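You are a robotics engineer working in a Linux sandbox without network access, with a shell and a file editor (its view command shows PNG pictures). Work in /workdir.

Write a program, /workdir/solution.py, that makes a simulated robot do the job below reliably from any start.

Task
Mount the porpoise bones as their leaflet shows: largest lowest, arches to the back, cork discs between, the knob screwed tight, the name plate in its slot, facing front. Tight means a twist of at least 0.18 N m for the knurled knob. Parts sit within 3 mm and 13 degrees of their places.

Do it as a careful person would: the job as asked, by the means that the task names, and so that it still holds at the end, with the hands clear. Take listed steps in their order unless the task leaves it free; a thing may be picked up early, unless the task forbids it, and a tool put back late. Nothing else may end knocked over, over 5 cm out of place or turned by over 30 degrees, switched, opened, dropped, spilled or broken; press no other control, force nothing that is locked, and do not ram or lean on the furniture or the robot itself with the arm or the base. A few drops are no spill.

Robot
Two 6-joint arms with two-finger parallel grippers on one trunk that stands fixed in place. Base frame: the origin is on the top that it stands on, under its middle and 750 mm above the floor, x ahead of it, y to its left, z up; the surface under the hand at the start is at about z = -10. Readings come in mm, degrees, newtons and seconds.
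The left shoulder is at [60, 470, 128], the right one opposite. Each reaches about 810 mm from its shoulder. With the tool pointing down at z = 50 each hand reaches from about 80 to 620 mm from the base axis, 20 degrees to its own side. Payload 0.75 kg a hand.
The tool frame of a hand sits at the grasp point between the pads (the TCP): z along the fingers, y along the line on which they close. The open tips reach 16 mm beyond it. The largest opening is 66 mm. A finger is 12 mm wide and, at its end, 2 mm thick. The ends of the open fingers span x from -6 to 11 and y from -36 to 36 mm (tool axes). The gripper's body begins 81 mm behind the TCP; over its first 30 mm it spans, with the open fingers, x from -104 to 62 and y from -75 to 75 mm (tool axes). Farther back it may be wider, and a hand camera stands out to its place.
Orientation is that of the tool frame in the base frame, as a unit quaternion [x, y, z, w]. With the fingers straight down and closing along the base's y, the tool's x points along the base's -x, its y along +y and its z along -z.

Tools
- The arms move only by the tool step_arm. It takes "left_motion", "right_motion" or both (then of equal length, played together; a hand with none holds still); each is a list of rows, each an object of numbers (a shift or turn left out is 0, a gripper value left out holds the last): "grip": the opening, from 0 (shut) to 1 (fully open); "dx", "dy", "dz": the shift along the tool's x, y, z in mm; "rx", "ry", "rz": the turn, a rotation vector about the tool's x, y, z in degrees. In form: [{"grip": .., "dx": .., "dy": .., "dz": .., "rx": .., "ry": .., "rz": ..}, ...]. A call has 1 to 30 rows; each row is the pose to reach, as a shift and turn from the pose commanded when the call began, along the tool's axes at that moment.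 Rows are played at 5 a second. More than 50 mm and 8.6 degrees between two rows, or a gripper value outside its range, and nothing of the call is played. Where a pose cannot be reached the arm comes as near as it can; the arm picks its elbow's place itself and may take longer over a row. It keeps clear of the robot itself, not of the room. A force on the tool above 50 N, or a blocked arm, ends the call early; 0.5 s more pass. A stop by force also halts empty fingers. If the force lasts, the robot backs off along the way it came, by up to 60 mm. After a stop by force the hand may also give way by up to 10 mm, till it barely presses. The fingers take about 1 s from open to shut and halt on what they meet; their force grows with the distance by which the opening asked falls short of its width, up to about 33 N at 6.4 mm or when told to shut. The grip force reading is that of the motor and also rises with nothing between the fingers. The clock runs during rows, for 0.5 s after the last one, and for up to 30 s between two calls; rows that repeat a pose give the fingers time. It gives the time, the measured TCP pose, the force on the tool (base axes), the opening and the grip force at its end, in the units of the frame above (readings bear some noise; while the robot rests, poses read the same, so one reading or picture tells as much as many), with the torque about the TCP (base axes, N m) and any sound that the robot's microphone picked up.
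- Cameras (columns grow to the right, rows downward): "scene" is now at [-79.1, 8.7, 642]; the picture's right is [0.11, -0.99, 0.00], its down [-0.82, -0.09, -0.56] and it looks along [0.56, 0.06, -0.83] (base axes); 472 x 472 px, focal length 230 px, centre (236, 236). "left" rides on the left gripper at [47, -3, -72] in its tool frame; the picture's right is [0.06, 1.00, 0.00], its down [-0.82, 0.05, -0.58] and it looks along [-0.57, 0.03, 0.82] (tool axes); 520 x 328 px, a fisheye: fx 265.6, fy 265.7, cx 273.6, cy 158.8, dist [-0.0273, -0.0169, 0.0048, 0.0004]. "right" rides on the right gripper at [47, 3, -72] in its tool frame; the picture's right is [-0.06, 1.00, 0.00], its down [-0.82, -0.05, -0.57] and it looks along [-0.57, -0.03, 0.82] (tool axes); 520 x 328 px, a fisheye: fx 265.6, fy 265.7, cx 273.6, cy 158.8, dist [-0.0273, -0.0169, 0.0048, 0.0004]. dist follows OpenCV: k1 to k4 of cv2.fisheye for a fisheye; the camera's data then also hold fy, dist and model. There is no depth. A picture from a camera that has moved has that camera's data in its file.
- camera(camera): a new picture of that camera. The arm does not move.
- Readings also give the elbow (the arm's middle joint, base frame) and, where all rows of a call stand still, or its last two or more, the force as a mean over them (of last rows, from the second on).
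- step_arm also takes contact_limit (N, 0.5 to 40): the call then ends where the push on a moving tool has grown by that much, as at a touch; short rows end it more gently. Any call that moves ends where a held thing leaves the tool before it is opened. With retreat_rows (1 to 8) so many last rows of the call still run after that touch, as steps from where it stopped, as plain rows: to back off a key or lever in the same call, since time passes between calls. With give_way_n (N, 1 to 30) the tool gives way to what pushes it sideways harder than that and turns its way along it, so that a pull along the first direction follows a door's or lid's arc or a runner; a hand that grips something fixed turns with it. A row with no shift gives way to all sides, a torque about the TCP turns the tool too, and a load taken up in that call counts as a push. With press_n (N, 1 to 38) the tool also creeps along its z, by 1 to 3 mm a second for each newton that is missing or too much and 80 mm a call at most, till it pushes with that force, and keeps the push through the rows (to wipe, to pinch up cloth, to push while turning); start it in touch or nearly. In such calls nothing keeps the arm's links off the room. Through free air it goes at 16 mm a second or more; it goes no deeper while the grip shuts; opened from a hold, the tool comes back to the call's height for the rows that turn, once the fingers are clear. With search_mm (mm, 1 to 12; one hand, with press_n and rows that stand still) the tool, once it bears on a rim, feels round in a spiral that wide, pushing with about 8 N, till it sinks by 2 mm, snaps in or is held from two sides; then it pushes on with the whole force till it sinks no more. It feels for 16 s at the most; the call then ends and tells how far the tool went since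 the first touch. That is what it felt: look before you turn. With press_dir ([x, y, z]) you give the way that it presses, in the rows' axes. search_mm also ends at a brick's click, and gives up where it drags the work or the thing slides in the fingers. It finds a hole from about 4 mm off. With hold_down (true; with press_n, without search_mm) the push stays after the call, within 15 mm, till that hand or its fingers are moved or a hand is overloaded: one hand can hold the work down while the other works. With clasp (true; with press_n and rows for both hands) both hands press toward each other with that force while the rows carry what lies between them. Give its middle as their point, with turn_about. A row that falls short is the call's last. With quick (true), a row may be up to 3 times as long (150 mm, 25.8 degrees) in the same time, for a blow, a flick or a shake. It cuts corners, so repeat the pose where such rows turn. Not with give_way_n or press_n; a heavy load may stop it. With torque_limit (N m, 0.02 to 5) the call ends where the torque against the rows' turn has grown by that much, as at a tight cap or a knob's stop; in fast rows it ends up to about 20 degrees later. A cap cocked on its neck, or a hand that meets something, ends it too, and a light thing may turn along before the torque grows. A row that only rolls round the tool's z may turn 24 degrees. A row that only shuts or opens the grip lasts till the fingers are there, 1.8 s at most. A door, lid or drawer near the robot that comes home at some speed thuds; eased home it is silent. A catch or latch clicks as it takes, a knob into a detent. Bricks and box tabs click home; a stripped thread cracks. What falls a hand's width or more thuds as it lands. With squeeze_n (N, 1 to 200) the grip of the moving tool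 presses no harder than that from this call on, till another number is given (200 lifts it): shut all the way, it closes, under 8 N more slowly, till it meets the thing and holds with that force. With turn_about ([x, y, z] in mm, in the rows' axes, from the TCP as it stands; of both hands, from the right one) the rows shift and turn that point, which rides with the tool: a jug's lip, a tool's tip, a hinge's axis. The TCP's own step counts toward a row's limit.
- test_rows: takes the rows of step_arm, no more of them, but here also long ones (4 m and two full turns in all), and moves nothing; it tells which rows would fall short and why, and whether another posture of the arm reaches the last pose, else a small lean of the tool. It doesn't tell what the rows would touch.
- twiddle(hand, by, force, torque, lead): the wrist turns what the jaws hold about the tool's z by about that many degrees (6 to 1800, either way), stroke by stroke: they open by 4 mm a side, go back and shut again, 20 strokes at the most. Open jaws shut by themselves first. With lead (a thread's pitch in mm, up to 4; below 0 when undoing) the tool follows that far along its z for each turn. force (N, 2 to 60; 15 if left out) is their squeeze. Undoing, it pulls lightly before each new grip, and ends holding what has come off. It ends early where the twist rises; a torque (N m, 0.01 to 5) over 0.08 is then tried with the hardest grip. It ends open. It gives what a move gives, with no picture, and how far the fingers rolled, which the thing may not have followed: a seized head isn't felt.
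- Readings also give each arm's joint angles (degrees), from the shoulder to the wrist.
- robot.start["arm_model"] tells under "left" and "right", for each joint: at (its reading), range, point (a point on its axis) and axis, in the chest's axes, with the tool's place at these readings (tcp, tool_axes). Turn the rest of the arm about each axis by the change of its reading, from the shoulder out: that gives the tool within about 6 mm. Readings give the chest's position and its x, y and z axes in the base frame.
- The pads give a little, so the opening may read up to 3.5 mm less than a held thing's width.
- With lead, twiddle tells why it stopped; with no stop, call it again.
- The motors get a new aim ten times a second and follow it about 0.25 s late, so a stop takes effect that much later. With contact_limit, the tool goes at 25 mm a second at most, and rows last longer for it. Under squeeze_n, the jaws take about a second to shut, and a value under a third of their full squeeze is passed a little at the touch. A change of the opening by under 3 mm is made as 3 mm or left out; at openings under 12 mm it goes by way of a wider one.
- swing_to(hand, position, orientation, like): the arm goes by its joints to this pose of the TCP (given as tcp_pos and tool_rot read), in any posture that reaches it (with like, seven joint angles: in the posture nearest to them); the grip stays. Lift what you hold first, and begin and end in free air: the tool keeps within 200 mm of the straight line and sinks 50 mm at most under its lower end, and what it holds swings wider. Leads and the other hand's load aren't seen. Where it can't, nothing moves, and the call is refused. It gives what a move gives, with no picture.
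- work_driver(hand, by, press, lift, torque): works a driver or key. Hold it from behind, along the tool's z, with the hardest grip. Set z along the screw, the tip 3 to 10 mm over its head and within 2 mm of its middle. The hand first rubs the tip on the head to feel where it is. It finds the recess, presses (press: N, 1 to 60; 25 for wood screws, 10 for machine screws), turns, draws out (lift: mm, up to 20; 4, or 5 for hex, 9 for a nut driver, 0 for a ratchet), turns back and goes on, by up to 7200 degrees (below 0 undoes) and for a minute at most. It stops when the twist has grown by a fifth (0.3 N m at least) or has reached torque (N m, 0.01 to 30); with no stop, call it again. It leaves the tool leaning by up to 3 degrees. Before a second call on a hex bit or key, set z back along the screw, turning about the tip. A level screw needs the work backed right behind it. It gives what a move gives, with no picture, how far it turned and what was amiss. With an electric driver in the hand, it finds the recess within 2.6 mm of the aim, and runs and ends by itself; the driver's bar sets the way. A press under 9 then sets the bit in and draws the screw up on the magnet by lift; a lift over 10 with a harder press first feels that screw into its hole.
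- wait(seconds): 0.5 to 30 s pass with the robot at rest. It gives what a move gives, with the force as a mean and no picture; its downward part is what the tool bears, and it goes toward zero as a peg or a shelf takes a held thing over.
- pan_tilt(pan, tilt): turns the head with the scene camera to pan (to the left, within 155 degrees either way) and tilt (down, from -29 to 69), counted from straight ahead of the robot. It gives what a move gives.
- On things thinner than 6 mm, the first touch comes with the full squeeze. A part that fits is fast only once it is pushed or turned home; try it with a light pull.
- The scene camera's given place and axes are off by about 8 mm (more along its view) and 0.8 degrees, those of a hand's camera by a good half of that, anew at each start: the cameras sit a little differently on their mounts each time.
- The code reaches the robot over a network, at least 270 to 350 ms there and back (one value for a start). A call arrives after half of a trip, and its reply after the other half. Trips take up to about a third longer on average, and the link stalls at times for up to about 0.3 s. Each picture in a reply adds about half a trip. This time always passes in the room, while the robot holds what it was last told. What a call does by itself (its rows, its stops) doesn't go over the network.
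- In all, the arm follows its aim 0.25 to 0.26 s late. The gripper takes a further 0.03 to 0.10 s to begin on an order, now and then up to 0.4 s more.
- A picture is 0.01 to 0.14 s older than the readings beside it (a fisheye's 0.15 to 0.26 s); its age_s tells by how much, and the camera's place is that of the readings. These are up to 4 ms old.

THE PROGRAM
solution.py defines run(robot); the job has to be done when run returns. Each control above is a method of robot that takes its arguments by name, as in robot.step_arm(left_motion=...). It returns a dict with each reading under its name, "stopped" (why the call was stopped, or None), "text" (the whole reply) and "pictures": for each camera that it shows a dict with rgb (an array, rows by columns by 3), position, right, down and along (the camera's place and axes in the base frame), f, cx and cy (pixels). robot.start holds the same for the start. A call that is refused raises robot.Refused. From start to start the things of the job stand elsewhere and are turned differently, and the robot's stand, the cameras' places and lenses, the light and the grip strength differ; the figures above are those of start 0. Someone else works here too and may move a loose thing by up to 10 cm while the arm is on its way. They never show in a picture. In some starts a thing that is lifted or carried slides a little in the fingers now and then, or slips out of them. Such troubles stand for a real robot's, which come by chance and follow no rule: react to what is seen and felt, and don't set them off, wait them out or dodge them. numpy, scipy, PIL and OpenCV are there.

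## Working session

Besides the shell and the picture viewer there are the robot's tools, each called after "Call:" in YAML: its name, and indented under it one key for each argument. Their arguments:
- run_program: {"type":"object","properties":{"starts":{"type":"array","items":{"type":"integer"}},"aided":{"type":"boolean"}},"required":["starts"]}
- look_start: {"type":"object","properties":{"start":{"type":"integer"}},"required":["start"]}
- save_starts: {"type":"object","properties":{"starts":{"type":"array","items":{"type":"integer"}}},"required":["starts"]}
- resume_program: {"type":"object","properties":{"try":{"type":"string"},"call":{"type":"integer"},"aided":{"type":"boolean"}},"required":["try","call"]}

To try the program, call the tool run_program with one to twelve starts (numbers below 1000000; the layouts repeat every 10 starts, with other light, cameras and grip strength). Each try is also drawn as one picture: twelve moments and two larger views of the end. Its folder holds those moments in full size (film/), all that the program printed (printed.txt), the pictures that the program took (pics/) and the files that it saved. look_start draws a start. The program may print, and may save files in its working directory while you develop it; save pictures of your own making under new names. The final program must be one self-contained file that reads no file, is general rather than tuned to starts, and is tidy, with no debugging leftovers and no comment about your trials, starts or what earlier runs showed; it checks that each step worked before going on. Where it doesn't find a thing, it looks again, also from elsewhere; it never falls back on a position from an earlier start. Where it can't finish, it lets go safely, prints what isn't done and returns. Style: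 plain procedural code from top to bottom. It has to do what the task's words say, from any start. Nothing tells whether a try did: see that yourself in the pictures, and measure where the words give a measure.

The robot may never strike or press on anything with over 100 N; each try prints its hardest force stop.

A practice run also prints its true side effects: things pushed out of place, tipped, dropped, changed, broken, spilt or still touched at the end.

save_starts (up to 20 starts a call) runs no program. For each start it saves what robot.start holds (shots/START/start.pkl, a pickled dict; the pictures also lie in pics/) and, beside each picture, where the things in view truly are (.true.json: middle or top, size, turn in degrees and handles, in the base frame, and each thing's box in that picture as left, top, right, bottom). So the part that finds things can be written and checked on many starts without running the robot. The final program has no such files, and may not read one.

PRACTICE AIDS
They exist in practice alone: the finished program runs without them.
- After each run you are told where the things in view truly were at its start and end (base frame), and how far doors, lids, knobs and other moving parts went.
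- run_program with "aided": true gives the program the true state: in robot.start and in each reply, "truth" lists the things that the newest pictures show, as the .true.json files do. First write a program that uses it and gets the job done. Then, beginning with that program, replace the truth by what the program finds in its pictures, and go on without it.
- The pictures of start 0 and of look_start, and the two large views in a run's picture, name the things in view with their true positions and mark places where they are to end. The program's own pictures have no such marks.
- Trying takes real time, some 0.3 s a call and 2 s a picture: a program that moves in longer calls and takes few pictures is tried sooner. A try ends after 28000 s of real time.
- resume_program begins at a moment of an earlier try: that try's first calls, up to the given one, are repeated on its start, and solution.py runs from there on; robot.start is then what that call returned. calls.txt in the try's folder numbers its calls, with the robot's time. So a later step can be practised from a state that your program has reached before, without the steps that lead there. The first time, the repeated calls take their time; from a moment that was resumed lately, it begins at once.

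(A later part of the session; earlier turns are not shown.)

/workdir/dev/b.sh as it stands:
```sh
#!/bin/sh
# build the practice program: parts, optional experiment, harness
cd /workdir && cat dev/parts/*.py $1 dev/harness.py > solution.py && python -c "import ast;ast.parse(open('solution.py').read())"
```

Call:
run_program:
  starts: [110,111,112,113,114,115,116,117,118,119]

```text
start 110: the program ran to its end; ended at 1443 s after 763 calls; force stops 0; side effects: none; picture: runs/036_start110/film.png
truly, at the start (base frame, mm): largest vertebra middle [414.0, -162.0, 8.0], turned -84.0 degrees; cork disc middle [191.0, 98.0, 7.0], turned -88.0 degrees; second largest vertebra middle [395.0, 231.0, 8.0], turned -94.0 degrees; cork disc middle [193.0, 50.0, 7.0], turned -88.0 degrees; third largest vertebra middle [261.0, 284.0, 7.0], turned -144.0 degrees; cork disc middle [195.0, 2.0, 7.0], turned -88.0 degrees; third smallest vertebra middle [293.0, -224.0, 7.0], turned -123.0 degrees; cork disc middle [197.0, -47.0, 7.0], turned -88.0 degrees; second smallest vertebra middle [302.0, -75.0, 6.0], turned -81.0 degrees; cork disc middle [199.0, -95.0, 7.0], turned -88.0 degrees; smallest vertebra middle [325.0, 137.0, 6.0], turned -93.0 degrees; name plate middle [182.0, 205.0, 9.0], turned -88.0 degrees; knurled knob middle [193.0, -164.0, 6.0], turned -33.0 degrees; bone display stand middle [320.0, 31.0, 95.0], turned -88.0 degrees; tail bone project board middle [407.0, 35.0, -3.0], turned -88.0 degrees; tail bone leaflet middle [555.0, 43.0, 122.0], turned -88.0 degrees
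truly, at the end (base frame, mm): largest vertebra middle [346.0, 31.0, 39.0], turned -88.0 degrees; second largest vertebra middle [344.0, 31.0, 67.0], turned -87.0 degrees; third largest vertebra middle [341.0, 30.0, 95.0], turned -88.0 degrees; third smallest vertebra middle [338.0, 30.0, 122.0], turned -89.0 degrees; cork disc middle [323.0, 30.0, 109.0], turned -58.0 degrees; second smallest vertebra middle [335.0, 31.0, 147.0], turned -89.0 degrees; smallest vertebra middle [332.0, 30.0, 172.0], turned -92.0 degrees; name plate middle [273.0, 27.0, 32.0], turned -86.0 degrees; knurled knob middle [323.0, 30.0, 192.0], turned -80.0 degrees
All parts are mounted.

start 111: the program ran to its end; ended at 1420 s after 729 calls; force stops 0; side effects: none; picture: runs/036_start111/film.png
truly, at the start (base frame, mm): largest vertebra middle [329.0, -262.0, 14.0], turned -90.0 degrees; cork disc middle [133.0, 27.0, 13.0], turned -94.0 degrees; second largest vertebra middle [354.0, 138.0, 13.0], turned -100.0 degrees; cork disc middle [130.0, -22.0, 13.0], turned -94.0 degrees; third largest vertebra middle [239.0, 195.0, 13.0], turned 125.0 degrees; cork disc middle [126.0, -72.0, 13.0], turned -94.0 degrees; third smallest vertebra middle [104.0, -340.0, 9.0], turned 141.0 degrees; cork disc middle [123.0, -121.0, 13.0], turned -94.0 degrees; second smallest vertebra middle [225.0, -161.0, 12.0], turned -87.0 degrees; cork disc middle [119.0, -170.0, 13.0], turned -94.0 degrees; smallest vertebra middle [178.0, 62.0, 11.0], turned 177.0 degrees; name plate middle [136.0, 135.0, 15.0], turned -94.0 degrees; knurled knob middle [114.0, -249.0, 12.0], turned -94.0 degrees; tail bone leaflet middle [498.0, -73.0, 132.0], turned -94.0 degrees
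truly, at the end (base frame, mm): largest vertebra middle [285.0, -58.0, 45.0], turned -95.0 degrees; second largest vertebra middle [282.0, -58.0, 74.0], turned -95.0 degrees; third largest vertebra middle [279.0, -57.0, 102.0], turned -94.0 degrees; third smallest vertebra middle [275.0, -57.0, 129.0], turned -96.0 degrees; second smallest vertebra middle [273.0, -58.0, 155.0], turned -97.0 degrees; smallest vertebra middle [269.0, -57.0, 180.0], turned -98.0 degrees; name plate middle [210.0, -52.0, 38.0], turned -94.0 degrees; knurled knob middle [261.0, -56.0, 200.0], turned 35.0 degrees; bone display stand middle [256.0, -56.0, 102.0], turned -94.0 degrees
All parts are mounted.

start 112: the program ran to its end; ended at 1398 s after 753 calls; force stops 0; side effects: none; picture: runs/036_start112/film.png
truly, at the start (base frame, mm): largest vertebra middle [477.0, -180.0, 14.0], turned -88.0 degrees; cork disc middle [265.0, 34.0, 12.0], turned -89.0 degrees; second largest vertebra middle [435.0, 196.0, 13.0], turned 91.0 degrees; cork disc middle [266.0, -14.0, 12.0], turned -89.0 degrees; third largest vertebra middle [325.0, 194.0, 12.0], turned 97.0 degrees; cork disc middle [267.0, -61.0, 12.0], turned -89.0 degrees; third smallest vertebra middle [328.0, -313.0, 12.0], turned 176.0 degrees; cork disc middle [268.0, -109.0, 12.0], turned -89.0 degrees; second smallest vertebra middle [316.0, -180.0, 12.0], turned -109.0 degrees; cork disc middle [270.0, -157.0, 12.0], turned -89.0 degrees; smallest vertebra middle [397.0, 70.0, 11.0], turned -94.0 degrees; name plate middle [258.0, 139.0, 15.0], turned -89.0 degrees; knurled knob middle [243.0, -224.0, 12.0], turned 24.0 degrees; bone display stand middle [391.0, -34.0, 99.0], turned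 -89.0 degrees; tail bone project board middle [476.0, -32.0, 3.0], turned -89.0 degrees; tail bone leaflet middle [624.0, -28.0, 125.0], turned -89.0 degrees
truly, at the end (base frame, mm): largest vertebra middle [417.0, -32.0, 44.0], turned -90.0 degrees; second largest vertebra middle [415.0, -32.0, 72.0], turned -90.0 degrees; third largest vertebra middle [412.0, -33.0, 99.0], turned -90.0 degrees; third smallest vertebra middle [409.0, -32.0, 125.0], turned -90.0 degrees; cork disc middle [395.0, -32.0, 58.0], turned -51.0 degrees; second smallest vertebra middle [406.0, -33.0, 150.0], turned -91.0 degrees; cork disc middle [394.0, -33.0, 86.0], turned -81.0 degrees; smallest vertebra middle [403.0, -33.0, 175.0], turned -91.0 degrees; name plate middle [345.0, -32.0, 37.0], turned -89.0 degrees; knurled knob middle [395.0, -32.0, 194.0], turned -53.0 degrees
All parts are mounted.

start 113: the program ran to its end; ended at 1447 s after 730 calls; force stops 0; side effects: none; picture: runs/036_start113/film.png
truly, at the start (base frame, mm): largest vertebra middle [363.0, -323.0, 9.0], turned -92.0 degrees; cork disc middle [158.0, 18.0, 10.0], turned -89.0 degrees; second largest vertebra middle [357.0, 141.0, 11.0], turned -95.0 degrees; cork disc middle [159.0, -29.0, 10.0], turned -89.0 degrees; third largest vertebra middle [243.0, 228.0, 7.0], turned 73.0 degrees; cork disc middle [160.0, -75.0, 10.0], turned -89.0 degrees; third smallest vertebra middle [199.0, -328.0, 6.0], turned -5.0 degrees; cork disc middle [161.0, -122.0, 10.0], turned -89.0 degrees; second smallest vertebra middle [328.0, -204.0, 10.0], turned 99.0 degrees; cork disc middle [162.0, -169.0, 10.0], turned -89.0 degrees; smallest vertebra middle [210.0, 113.0, 9.0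], turned -105.0 degrees; name plate middle [152.0, 121.0, 13.0], turned -89.0 degrees; knurled knob middle [155.0, -260.0, 10.0], turned -76.0 degrees; bone display stand middle [281.0, -50.0, 95.0], turned -89.0 degrees; tail bone project board middle [365.0, -48.0, 1.0], turned -89.0 degrees; tail bone leaflet middle [509.0, -44.0, 127.0], turned -89.0 degrees
truly, at the end (base frame, mm): largest vertebra middle [307.0, -53.0, 41.0], turned -91.0 degrees; second largest vertebra middle [304.0, -53.0, 69.0], turned -91.0 degrees; third largest vertebra middle [301.0, -53.0, 95.0], turned -91.0 degrees; third smallest vertebra middle [299.0, -53.0, 121.0], turned -92.0 degrees; second smallest vertebra middle [296.0, -53.0, 145.0], turned -92.0 degrees; smallest vertebra middle [293.0, -53.0, 169.0], turned -92.0 degrees; name plate middle [237.0, -52.0, 34.0], turned -91.0 degrees; knurled knob middle [285.0, -53.0, 188.0], turned -83.0 degrees; bone display stand middle [280.0, -53.0, 95.0], turned -91.0 degrees
bone 4: the bone 4 is not where it was
All parts are mounted.

start 114: the program ran to its end; ended at 1531 s after 860 calls; force stops 0; side effects: none; picture: runs/036_start114/film.png
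truly, at the start (base frame, mm): largest vertebra middle [462.0, -371.0, 15.0], turned -162.0 degrees; cork disc middle [224.0, 25.0, 14.0], turned -94.0 degrees; second largest vertebra middle [454.0, 142.0, 15.0], turned -100.0 degrees; cork disc middle [220.0, -26.0, 14.0], turned -94.0 degrees; third largest vertebra middle [323.0, 154.0, 14.0], turned -89.0 degrees; cork disc middle [217.0, -77.0, 14.0], turned -94.0 degrees; third smallest vertebra middle [308.0, -343.0, 14.0], turned 92.0 degrees; cork disc middle [213.0, -128.0, 14.0], turned -94.0 degrees; second smallest vertebra middle [405.0, -228.0, 13.0], turned 58.0 degrees; cork disc middle [210.0, -179.0, 14.0], turned -94.0 degrees; smallest vertebra middle [308.0, 56.0, 13.0], turned -100.0 degrees; name plate middle [226.0, 138.0, 17.0], turned -94.0 degrees; knurled knob middle [212.0, -232.0, 13.0], turned 15.0 degrees; bone display stand middle [352.0, -60.0, 108.0], turned -94.0 degrees; tail bone project board middle [444.0, -67.0, 4.0], turned -94.0 degrees
truly, at the end (base frame, mm): largest vertebra middle [383.0, -64.0, 48.0], turned -98.0 degrees; cork disc middle [359.0, -61.0, 176.0], turned -135.0 degrees; second largest vertebra middle [380.0, -64.0, 78.0], turned -98.0 degrees; cork disc middle [359.0, -61.0, 149.0], turned -140.0 degrees; third largest vertebra middle [377.0, -64.0, 107.0], turned -100.0 degrees; cork disc middle [358.0, -61.0, 122.0], turned -150.0 degrees; third smallest vertebra middle [374.0, -64.0, 135.0], turned -103.0 degrees; cork disc middle [359.0, -61.0, 93.0], turned -72.0 degrees; second smallest vertebra middle [371.0, -64.0, 163.0], turned -103.0 degrees; smallest vertebra middle [368.0, -63.0, 189.0], turned -104.0 degrees; name plate middle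 [306.0, -53.0, 40.0], turned -97.0 degrees; knurled knob middle [359.0, -61.0, 210.0], turned -119.0 degrees
knob: stopped in row 5 (right hand): the held thing left the tool
All parts are mounted.

start 115: the program ran to its end; ended at 1413 s after 737 calls; force stops 0; side effects: none; picture: runs/036_start115/film.png
truly, at the start (base frame, mm): largest vertebra middle [371.0, -222.0, 10.0], turned -79.0 degrees; cork disc middle [119.0, 29.0, 9.0], turned -83.0 degrees; second largest vertebra middle [300.0, 135.0, 10.0], turned -94.0 degrees; cork disc middle [125.0, -21.0, 9.0], turned -83.0 degrees; third largest vertebra middle [272.0, 271.0, 5.0], turned -62.0 degrees; cork disc middle [131.0, -71.0, 9.0], turned -83.0 degrees; third smallest vertebra middle [249.0, -280.0, 9.0], turned 126.0 degrees; cork disc middle [137.0, -121.0, 9.0], turned -83.0 degrees; second smallest vertebra middle [248.0, -141.0, 8.0], turned -76.0 degrees; cork disc middle [143.0, -171.0, 9.0], turned -83.0 degrees; smallest vertebra middle [364.0, -56.0, 8.0], turned -170.0 degrees; name plate middle [101.0, 138.0, 11.0], turned -83.0 degrees; knurled knob middle [153.0, -250.0, 8.0], turned -83.0 degrees; bone display stand middle [258.0, -30.0, 101.0], turned -83.0 degrees; tail bone project board middle [347.0, -19.0, -1.0], turned -83.0 degrees; tail bone leaflet middle [500.0, 2.0, 128.0], turned -83.0 degrees
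truly, at the end (base frame, mm): largest vertebra middle [284.0, -29.0, 42.0], turned -85.0 degrees; cork disc middle [260.0, -31.0, 141.0], turned -123.0 degrees; second largest vertebra middle [281.0, -29.0, 72.0], turned -82.0 degrees; cork disc middle [259.0, -31.0, 167.0], turned -105.0 degrees; third largest vertebra middle [278.0, -29.0, 100.0], turned -83.0 degrees; cork disc middle [259.0, -32.0, 114.0], turned -122.0 degrees; third smallest vertebra middle [275.0, -29.0, 128.0], turned -82.0 degrees; cork disc middle [260.0, -31.0, 86.0], turned -76.0 degrees; second smallest vertebra middle [272.0, -30.0, 154.0], turned -83.0 degrees; smallest vertebra middle [269.0, -31.0, 180.0], turned -84.0 degrees; name plate middle [208.0, -38.0, 35.0], turned -82.0 degrees; knurled knob middle [260.0, -31.0, 201.0], turned 134.0 degrees
name plate: the name plate does not sit in its slot
All parts are mounted.

start 116: the program ran to its end; ended at 1376 s after 721 calls; force stops 0; side effects: none; picture: runs/036_start116/film.png
truly, at the start (base frame, mm): largest vertebra middle [403.0, -311.0, 12.0], turned -88.0 degrees; cork disc middle [183.0, -13.0, 11.0], turned -92.0 degrees; second largest vertebra middle [434.0, 168.0, 12.0], turned 1.0 degrees; cork disc middle [181.0, -65.0, 11.0], turned -92.0 degrees; third largest vertebra middle [296.0, 192.0, 11.0], turned -83.0 degrees; cork disc middle [180.0, -118.0, 11.0], turned -92.0 degrees; third smallest vertebra middle [275.0, -354.0, 11.0], turned 24.0 degrees; cork disc middle [178.0, -170.0, 11.0], turned -92.0 degrees; second smallest vertebra middle [289.0, -209.0, 10.0], turned -85.0 degrees; cork disc middle [177.0, -223.0, 11.0], turned -92.0 degrees; smallest vertebra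 middle [177.0, 184.0, 9.0], turned 32.0 degrees; name plate middle [181.0, 103.0, 14.0], turned -92.0 degrees; knurled knob middle [171.0, -279.0, 10.0], turned 165.0 degrees; bone display stand middle [317.0, -95.0, 107.0], turned -92.0 degrees; tail bone project board middle [411.0, -98.0, 1.0], turned -92.0 degrees; tail bone leaflet middle [570.0, -101.0, 122.0], turned -93.0 degrees
truly, at the end (base frame, mm): largest vertebra middle [347.0, -96.0, 46.0], turned -96.0 degrees; cork disc middle [323.0, -93.0, 176.0], turned -132.0 degrees; second largest vertebra middle [344.0, -95.0, 76.0], turned -95.0 degrees; cork disc middle [322.0, -93.0, 149.0], turned -135.0 degrees; third largest vertebra middle [341.0, -94.0, 106.0], turned -94.0 degrees; cork disc middle [322.0, -93.0, 121.0], turned -133.0 degrees; third smallest vertebra middle [338.0, -94.0, 135.0], turned -95.0 degrees; cork disc middle [322.0, -93.0, 92.0], turned -71.0 degrees; second smallest vertebra middle [335.0, -94.0, 163.0], turned -96.0 degrees; cork disc middle [323.0, -93.0, 61.0], turned -64.0 degrees; smallest vertebra middle [332.0, -94.0, 189.0], turned -96.0 degrees; name plate middle [268.0, -90.0, 38.0], turned -93.0 degrees; knurled knob middle [322.0, -93.0, 211.0], turned -16.0 degrees; bone display stand middle [317.0, -93.0, 107.0], turned -93.0 degrees
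All parts are mounted.

start 117: the program ran to its end; ended at 1342 s after 670 calls; force stops 0; side effects: none; picture: runs/036_start117/film.png
truly, at the start (base frame, mm): largest vertebra middle [346.0, -219.0, 17.0], turned -87.0 degrees; cork disc middle [143.0, 47.0, 15.0], turned -91.0 degrees; second largest vertebra middle [349.0, 165.0, 16.0], turned -97.0 degrees; cork disc middle [142.0, 0.0, 15.0], turned -91.0 degrees; third largest vertebra middle [123.0, 263.0, 12.0], turned 1.0 degrees; cork disc middle [141.0, -47.0, 15.0], turned -91.0 degrees; third smallest vertebra middle [208.0, -287.0, 15.0], turned -128.0 degrees; cork disc middle [141.0, -95.0, 16.0], turned -91.0 degrees; second smallest vertebra middle [241.0, -128.0, 15.0], turned -84.0 degrees; cork disc middle [140.0, -142.0, 16.0], turned -91.0 degrees; smallest vertebra middle [216.0, 109.0, 14.0], turned 19.0 degrees; name plate middle [140.0, 152.0, 18.0], turned -91.0 degrees; knurled knob middle [120.0, -211.0, 15.0], turned -56.0 degrees; tail bone leaflet middle [496.0, -27.0, 136.0], turned -91.0 degrees; bone display stand middle [265.0, -25.0, 102.0], turned -91.0 degrees; tail bone project board middle [350.0, -27.0, 6.0], turned -91.0 degrees
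truly, at the end (base frame, mm): largest vertebra middle [294.0, -25.0, 47.0], turned -92.0 degrees; second largest vertebra middle [292.0, -25.0, 75.0], turned -92.0 degrees; third largest vertebra middle [289.0, -25.0, 102.0], turned -92.0 degrees; third smallest vertebra middle [286.0, -24.0, 128.0], turned -89.0 degrees; second smallest vertebra middle [283.0, -25.0, 153.0], turned -92.0 degrees; smallest vertebra middle [280.0, -24.0, 177.0], turned -92.0 degrees; name plate middle [223.0, -22.0, 40.0], turned -92.0 degrees; knurled knob middle [272.0, -24.0, 196.0], turned -154.0 degrees
All parts are mounted.

start 118: the program ran to its end; ended at 1575 s after 855 calls; force stops 0; side effects: none; picture: runs/036_start118/film.png
truly, at the start (base frame, mm): largest vertebra middle [417.0, -325.0, 15.0], turned -90.0 degrees; cork disc middle [205.0, -9.0, 14.0], turned -94.0 degrees; second largest vertebra middle [447.0, 111.0, 15.0], turned -100.0 degrees; cork disc middle [201.0, -62.0, 14.0], turned -94.0 degrees; third largest vertebra middle [329.0, 126.0, 14.0], turned -171.0 degrees; cork disc middle [197.0, -116.0, 14.0], turned -94.0 degrees; third smallest vertebra middle [284.0, -379.0, 14.0], turned -106.0 degrees; cork disc middle [193.0, -170.0, 14.0], turned -94.0 degrees; second smallest vertebra middle [305.0, -214.0, 13.0], turned -87.0 degrees; cork disc middle [189.0, -223.0, 14.0], turned -94.0 degrees; smallest vertebra middle [357.0, 17.0, 13.0], turned -99.0 degrees; name plate middle [209.0, 110.0, 17.0], turned -94.0 degrees; knurled knob middle [183.0, -288.0, 13.0], turned 40.0 degrees
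truly, at the end (base frame, mm): largest vertebra middle [370.0, -100.0, 50.0], turned -94.0 degrees; cork disc middle [345.0, -99.0, 127.0], turned -108.0 degrees; second largest vertebra middle [367.0, -101.0, 81.0], turned -95.0 degrees; cork disc middle [344.0, -99.0, 156.0], turned -112.0 degrees; third largest vertebra middle [364.0, -100.0, 112.0], turned -93.0 degrees; cork disc middle [345.0, -99.0, 184.0], turned -134.0 degrees; third smallest vertebra middle [360.0, -101.0, 142.0], turned -97.0 degrees; cork disc middle [344.0, -99.0, 97.0], turned -151.0 degrees; second smallest vertebra middle [357.0, -100.0, 170.0], turned -95.0 degrees; cork disc middle [344.0, -99.0, 66.0], turned -100.0 degrees; smallest vertebra middle [354.0, -99.0, 197.0], turned -94.0 degrees; name plate middle [289.0, -96.0, 42.0], turned -93.0 degrees; knurled knob middle [344.0, -99.0, 219.0], turned -59.0 degrees; bone display stand middle [339.0, -98.0, 112.0], turned -93.0 degrees
bone 2: the bone 2 is not where it was
knob: stopped in row 8 (right hand): the held thing left the tool
All parts are mounted.

start 119: the program ran to its end; ended at 1330 s after 731 calls; force stops 0; side effects: none; picture: runs/036_start119/film.png
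truly, at the start (base frame, mm): largest vertebra middle [455.0, -243.0, 10.0], turned -79.0 degrees; cork disc middle [189.0, 26.0, 9.0], turned -83.0 degrees; second largest vertebra middle [403.0, 188.0, 10.0], turned -89.0 degrees; cork disc middle [195.0, -27.0, 9.0], turned -83.0 degrees; third largest vertebra middle [267.0, 176.0, 9.0], turned -78.0 degrees; cork disc middle [201.0, -80.0, 9.0], turned -83.0 degrees; third smallest vertebra middle [344.0, -263.0, 8.0], turned 22.0 degrees; cork disc middle [207.0, -133.0, 9.0], turned -83.0 degrees; second smallest vertebra middle [325.0, -156.0, 8.0], turned -76.0 degrees; cork disc middle [214.0, -186.0, 9.0], turned -83.0 degrees; smallest vertebra middle [333.0, 79.0, 7.0], turned -88.0 degrees; name plate middle [171.0, 142.0, 12.0], turned -83.0 degrees; knurled knob middle [223.0, -271.0, 8.0], turned -83.0 degrees
truly, at the end (base frame, mm): largest vertebra middle [367.0, -35.0, 44.0], turned -84.0 degrees; second largest vertebra middle [364.0, -34.0, 76.0], turned -83.0 degrees; third largest vertebra middle [361.0, -36.0, 106.0], turned -86.0 degrees; third smallest vertebra middle [357.0, -36.0, 135.0], turned -86.0 degrees; second smallest vertebra middle [354.0, -37.0, 163.0], turned -87.0 degrees; cork disc middle [342.0, -37.0, 60.0], turned -78.0 degrees; smallest vertebra middle [351.0, -37.0, 191.0], turned -89.0 degrees; name plate middle [286.0, -43.0, 36.0], turned -84.0 degrees; knurled knob middle [341.0, -37.0, 212.0], turned -51.0 degrees
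All parts are mounted.
```

```bash
cd /workdir; ls runs/036_start115/film | tail -4; ls runs/036_start115/pics | grep png | tail -12; tail -22 runs/036_start115/calls.txt | cut -c1-90; python - <<'E'
import cv2,glob,numpy as np
im=cv2.imread('runs/036_start110/film.png'); print(im.shape)
E
```

```text
08_846s.png
09_1053s.png
10_1235s.png
11_1413s.png
747_left.png
749_left.png
764_left.png
767_left.png
774_right.png
776_right.png
779_right.png
781_right.png
784_right.png
786_right.png
789_right.png
791_right.png
716 1372.6 s camera
717 1376.5 s step_arm
718 1376.8 s camera
719 1380.7 s step_arm
720 1383.1 s step_arm
721 1383.5 s camera
722 1386.0 s step_arm
723 1386.3 s camera
724 1388.4 s step_arm
725 1389.7 s step_arm
726 1390.1 s camera
727 1393.9 s step_arm
728 1394.2 s camera
729 1398.0 s step_arm
730 1400.4 s step_arm
731 1400.8 s camera
732 1403.3 s step_arm
733 1403.7 s camera
734 1405.1 s step_arm
735 1406.6 s step_arm
736 1408.7 s step_arm
737 1413.2 s step_arm
(1000, 1280, 3)
```

View /workdir/runs/036_start115/film.png

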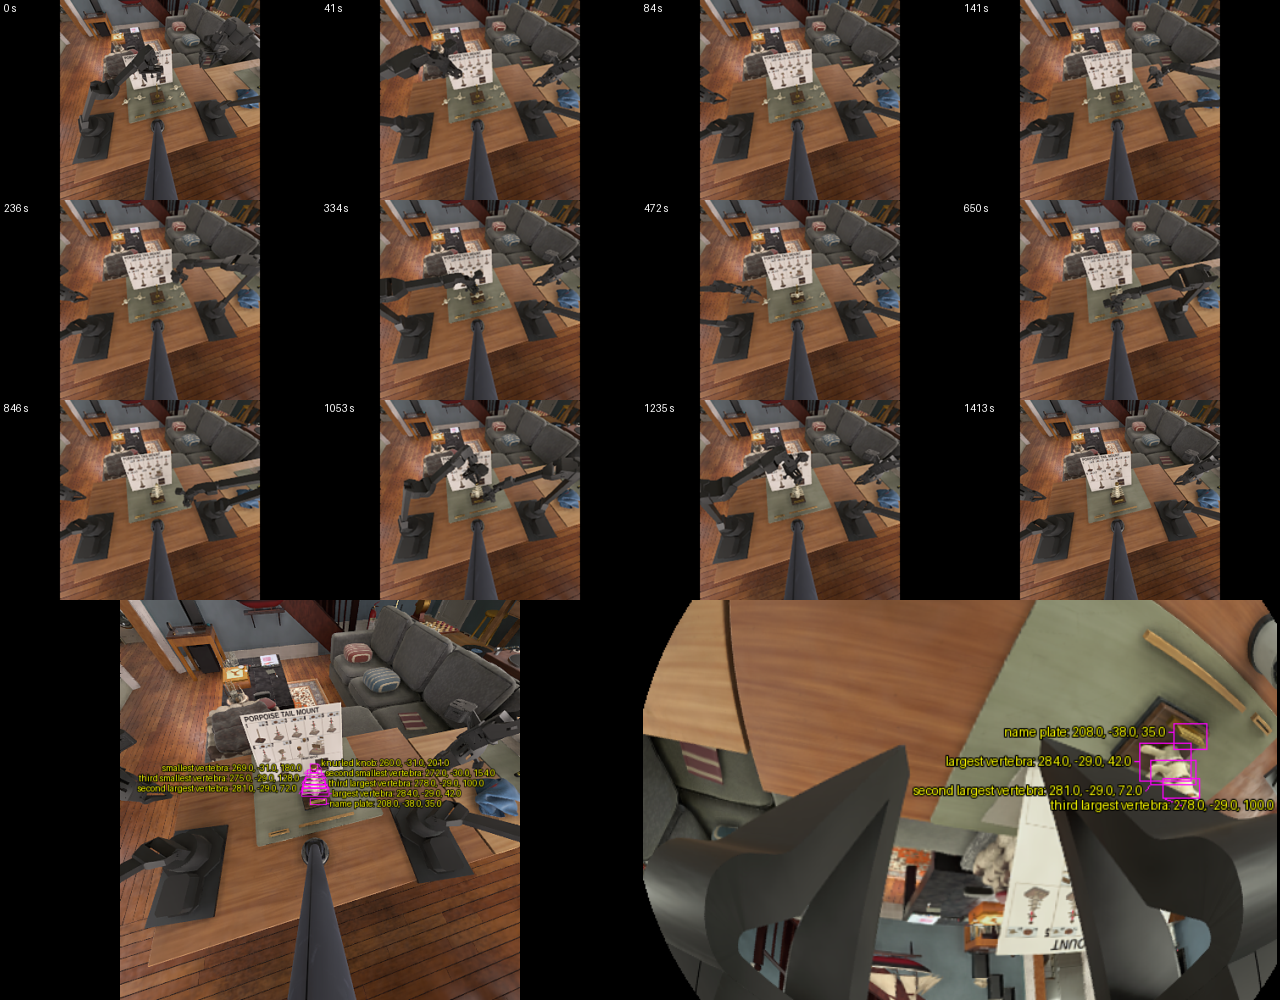

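```bash
cd /workdir; python - <<'E'
import cv2,glob,numpy as np
ims=[]
def add(f,t):
    im=cv2.rotate(cv2.imread(f),cv2.ROTATE_180)[:, 70:450].copy(); cv2.putText(im,t,(4,16),0,0.55,(0,255,255),1); ims.append(im)
for s in range(110,120):
    fs=sorted(glob.glob(f'runs/036_start{s}/pics/*.png'),key=lambda f:int(f.split('/')[-1].split('_')[0]))
    add(fs[-1],str(s))
add('runs/036_start115/pics/764_left.png','115 rejected a'); add('runs/036_start115/pics/767_left.png','115 rejected b')
cv2.imwrite('v/m1.png',np.vstack([np.hstack(ims[i:i+4]) for i in (0,4,8)]))
E
```

```text
(no output)
```

View /workdir/v/m1.png

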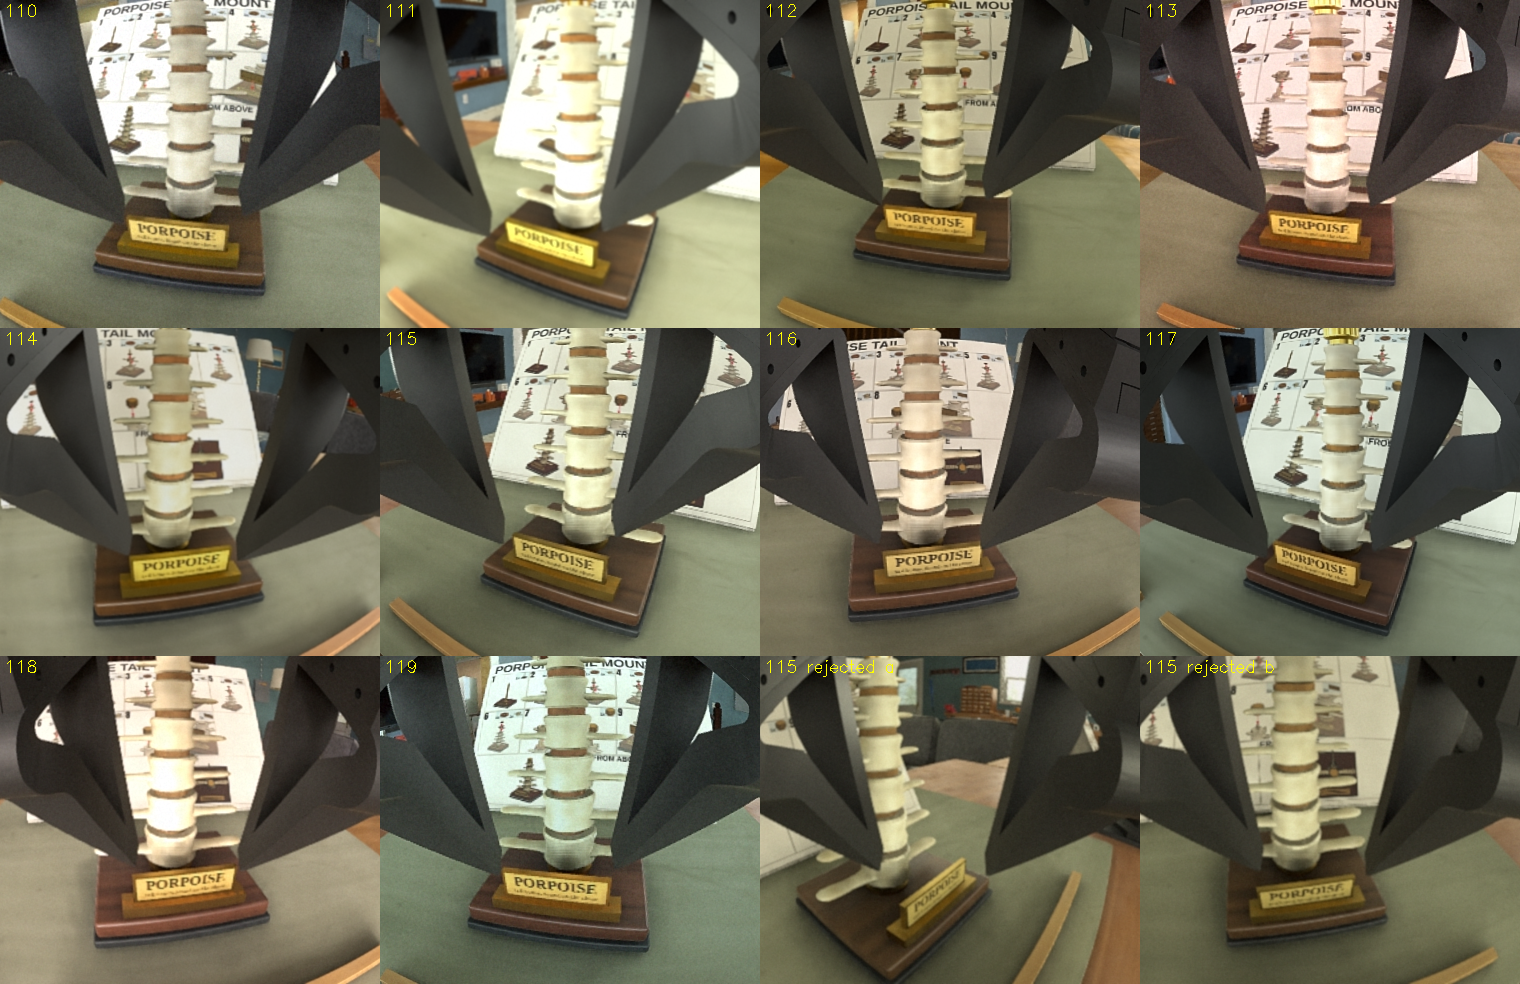

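```bash
cd /workdir; grep -n "#" dev/final_d.py | grep -v "# ------" | cut -c1-150; grep -n -i -E "trial|start [0-9]|earlier|run [0-9]|truth|todo" dev/final_d.py | head; dev/b.sh
```

```text
19:STIFFNESS = np.array([32, 225, 220, 55, 70, 10])   # of the joints, in N m per radian
21:# The stand at scale 1, from the middle of its wooden block's top face.
23:RAIL_TOP = 9.0   # the rail that the discs lie on, over the board
25:ROUND = ("disc", "knob")   # the kinds of part that look the same from all sides
27:# The twist on the knob as read at the wrist, in N m: the least that counts (the 0.18 asked for and the
28:# joint's friction), and the one, with a margin, at which the hand stops turning.
31:arms = {}    # per hand: joint model, calibration, last command and last readings
32:world = {}   # the robot and what is known of the things on the board
203:# The hand as tapered blocks in the tool frame. Each end: z, x from, x to, |y| from, |y| to.
204:# The first two blocks are a finger and move outward as the hand opens.
488:# Corners of a finger's tip and of its root in the tool frame, with the hand shut.
549:PALE = np.array([0.0, 0.35, 0.65])    # colour weights that make bone stand out,
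550:WARM = np.array([1.0, -0.2, -0.8])    # brass, cork and wood,
551:LIGHT = np.array([0.5, 0.5, 0.0])     # and any face against a dark hole
665:# A part's origin is the middle of its top face; x points to its back and z up.
1071:CELL = 1.5                                                           # mm per pixel of a bird's-eye map
1220:# Where the left hand takes its pictures of the whole board: x, y, z, heading toward the middle, pitch.
```

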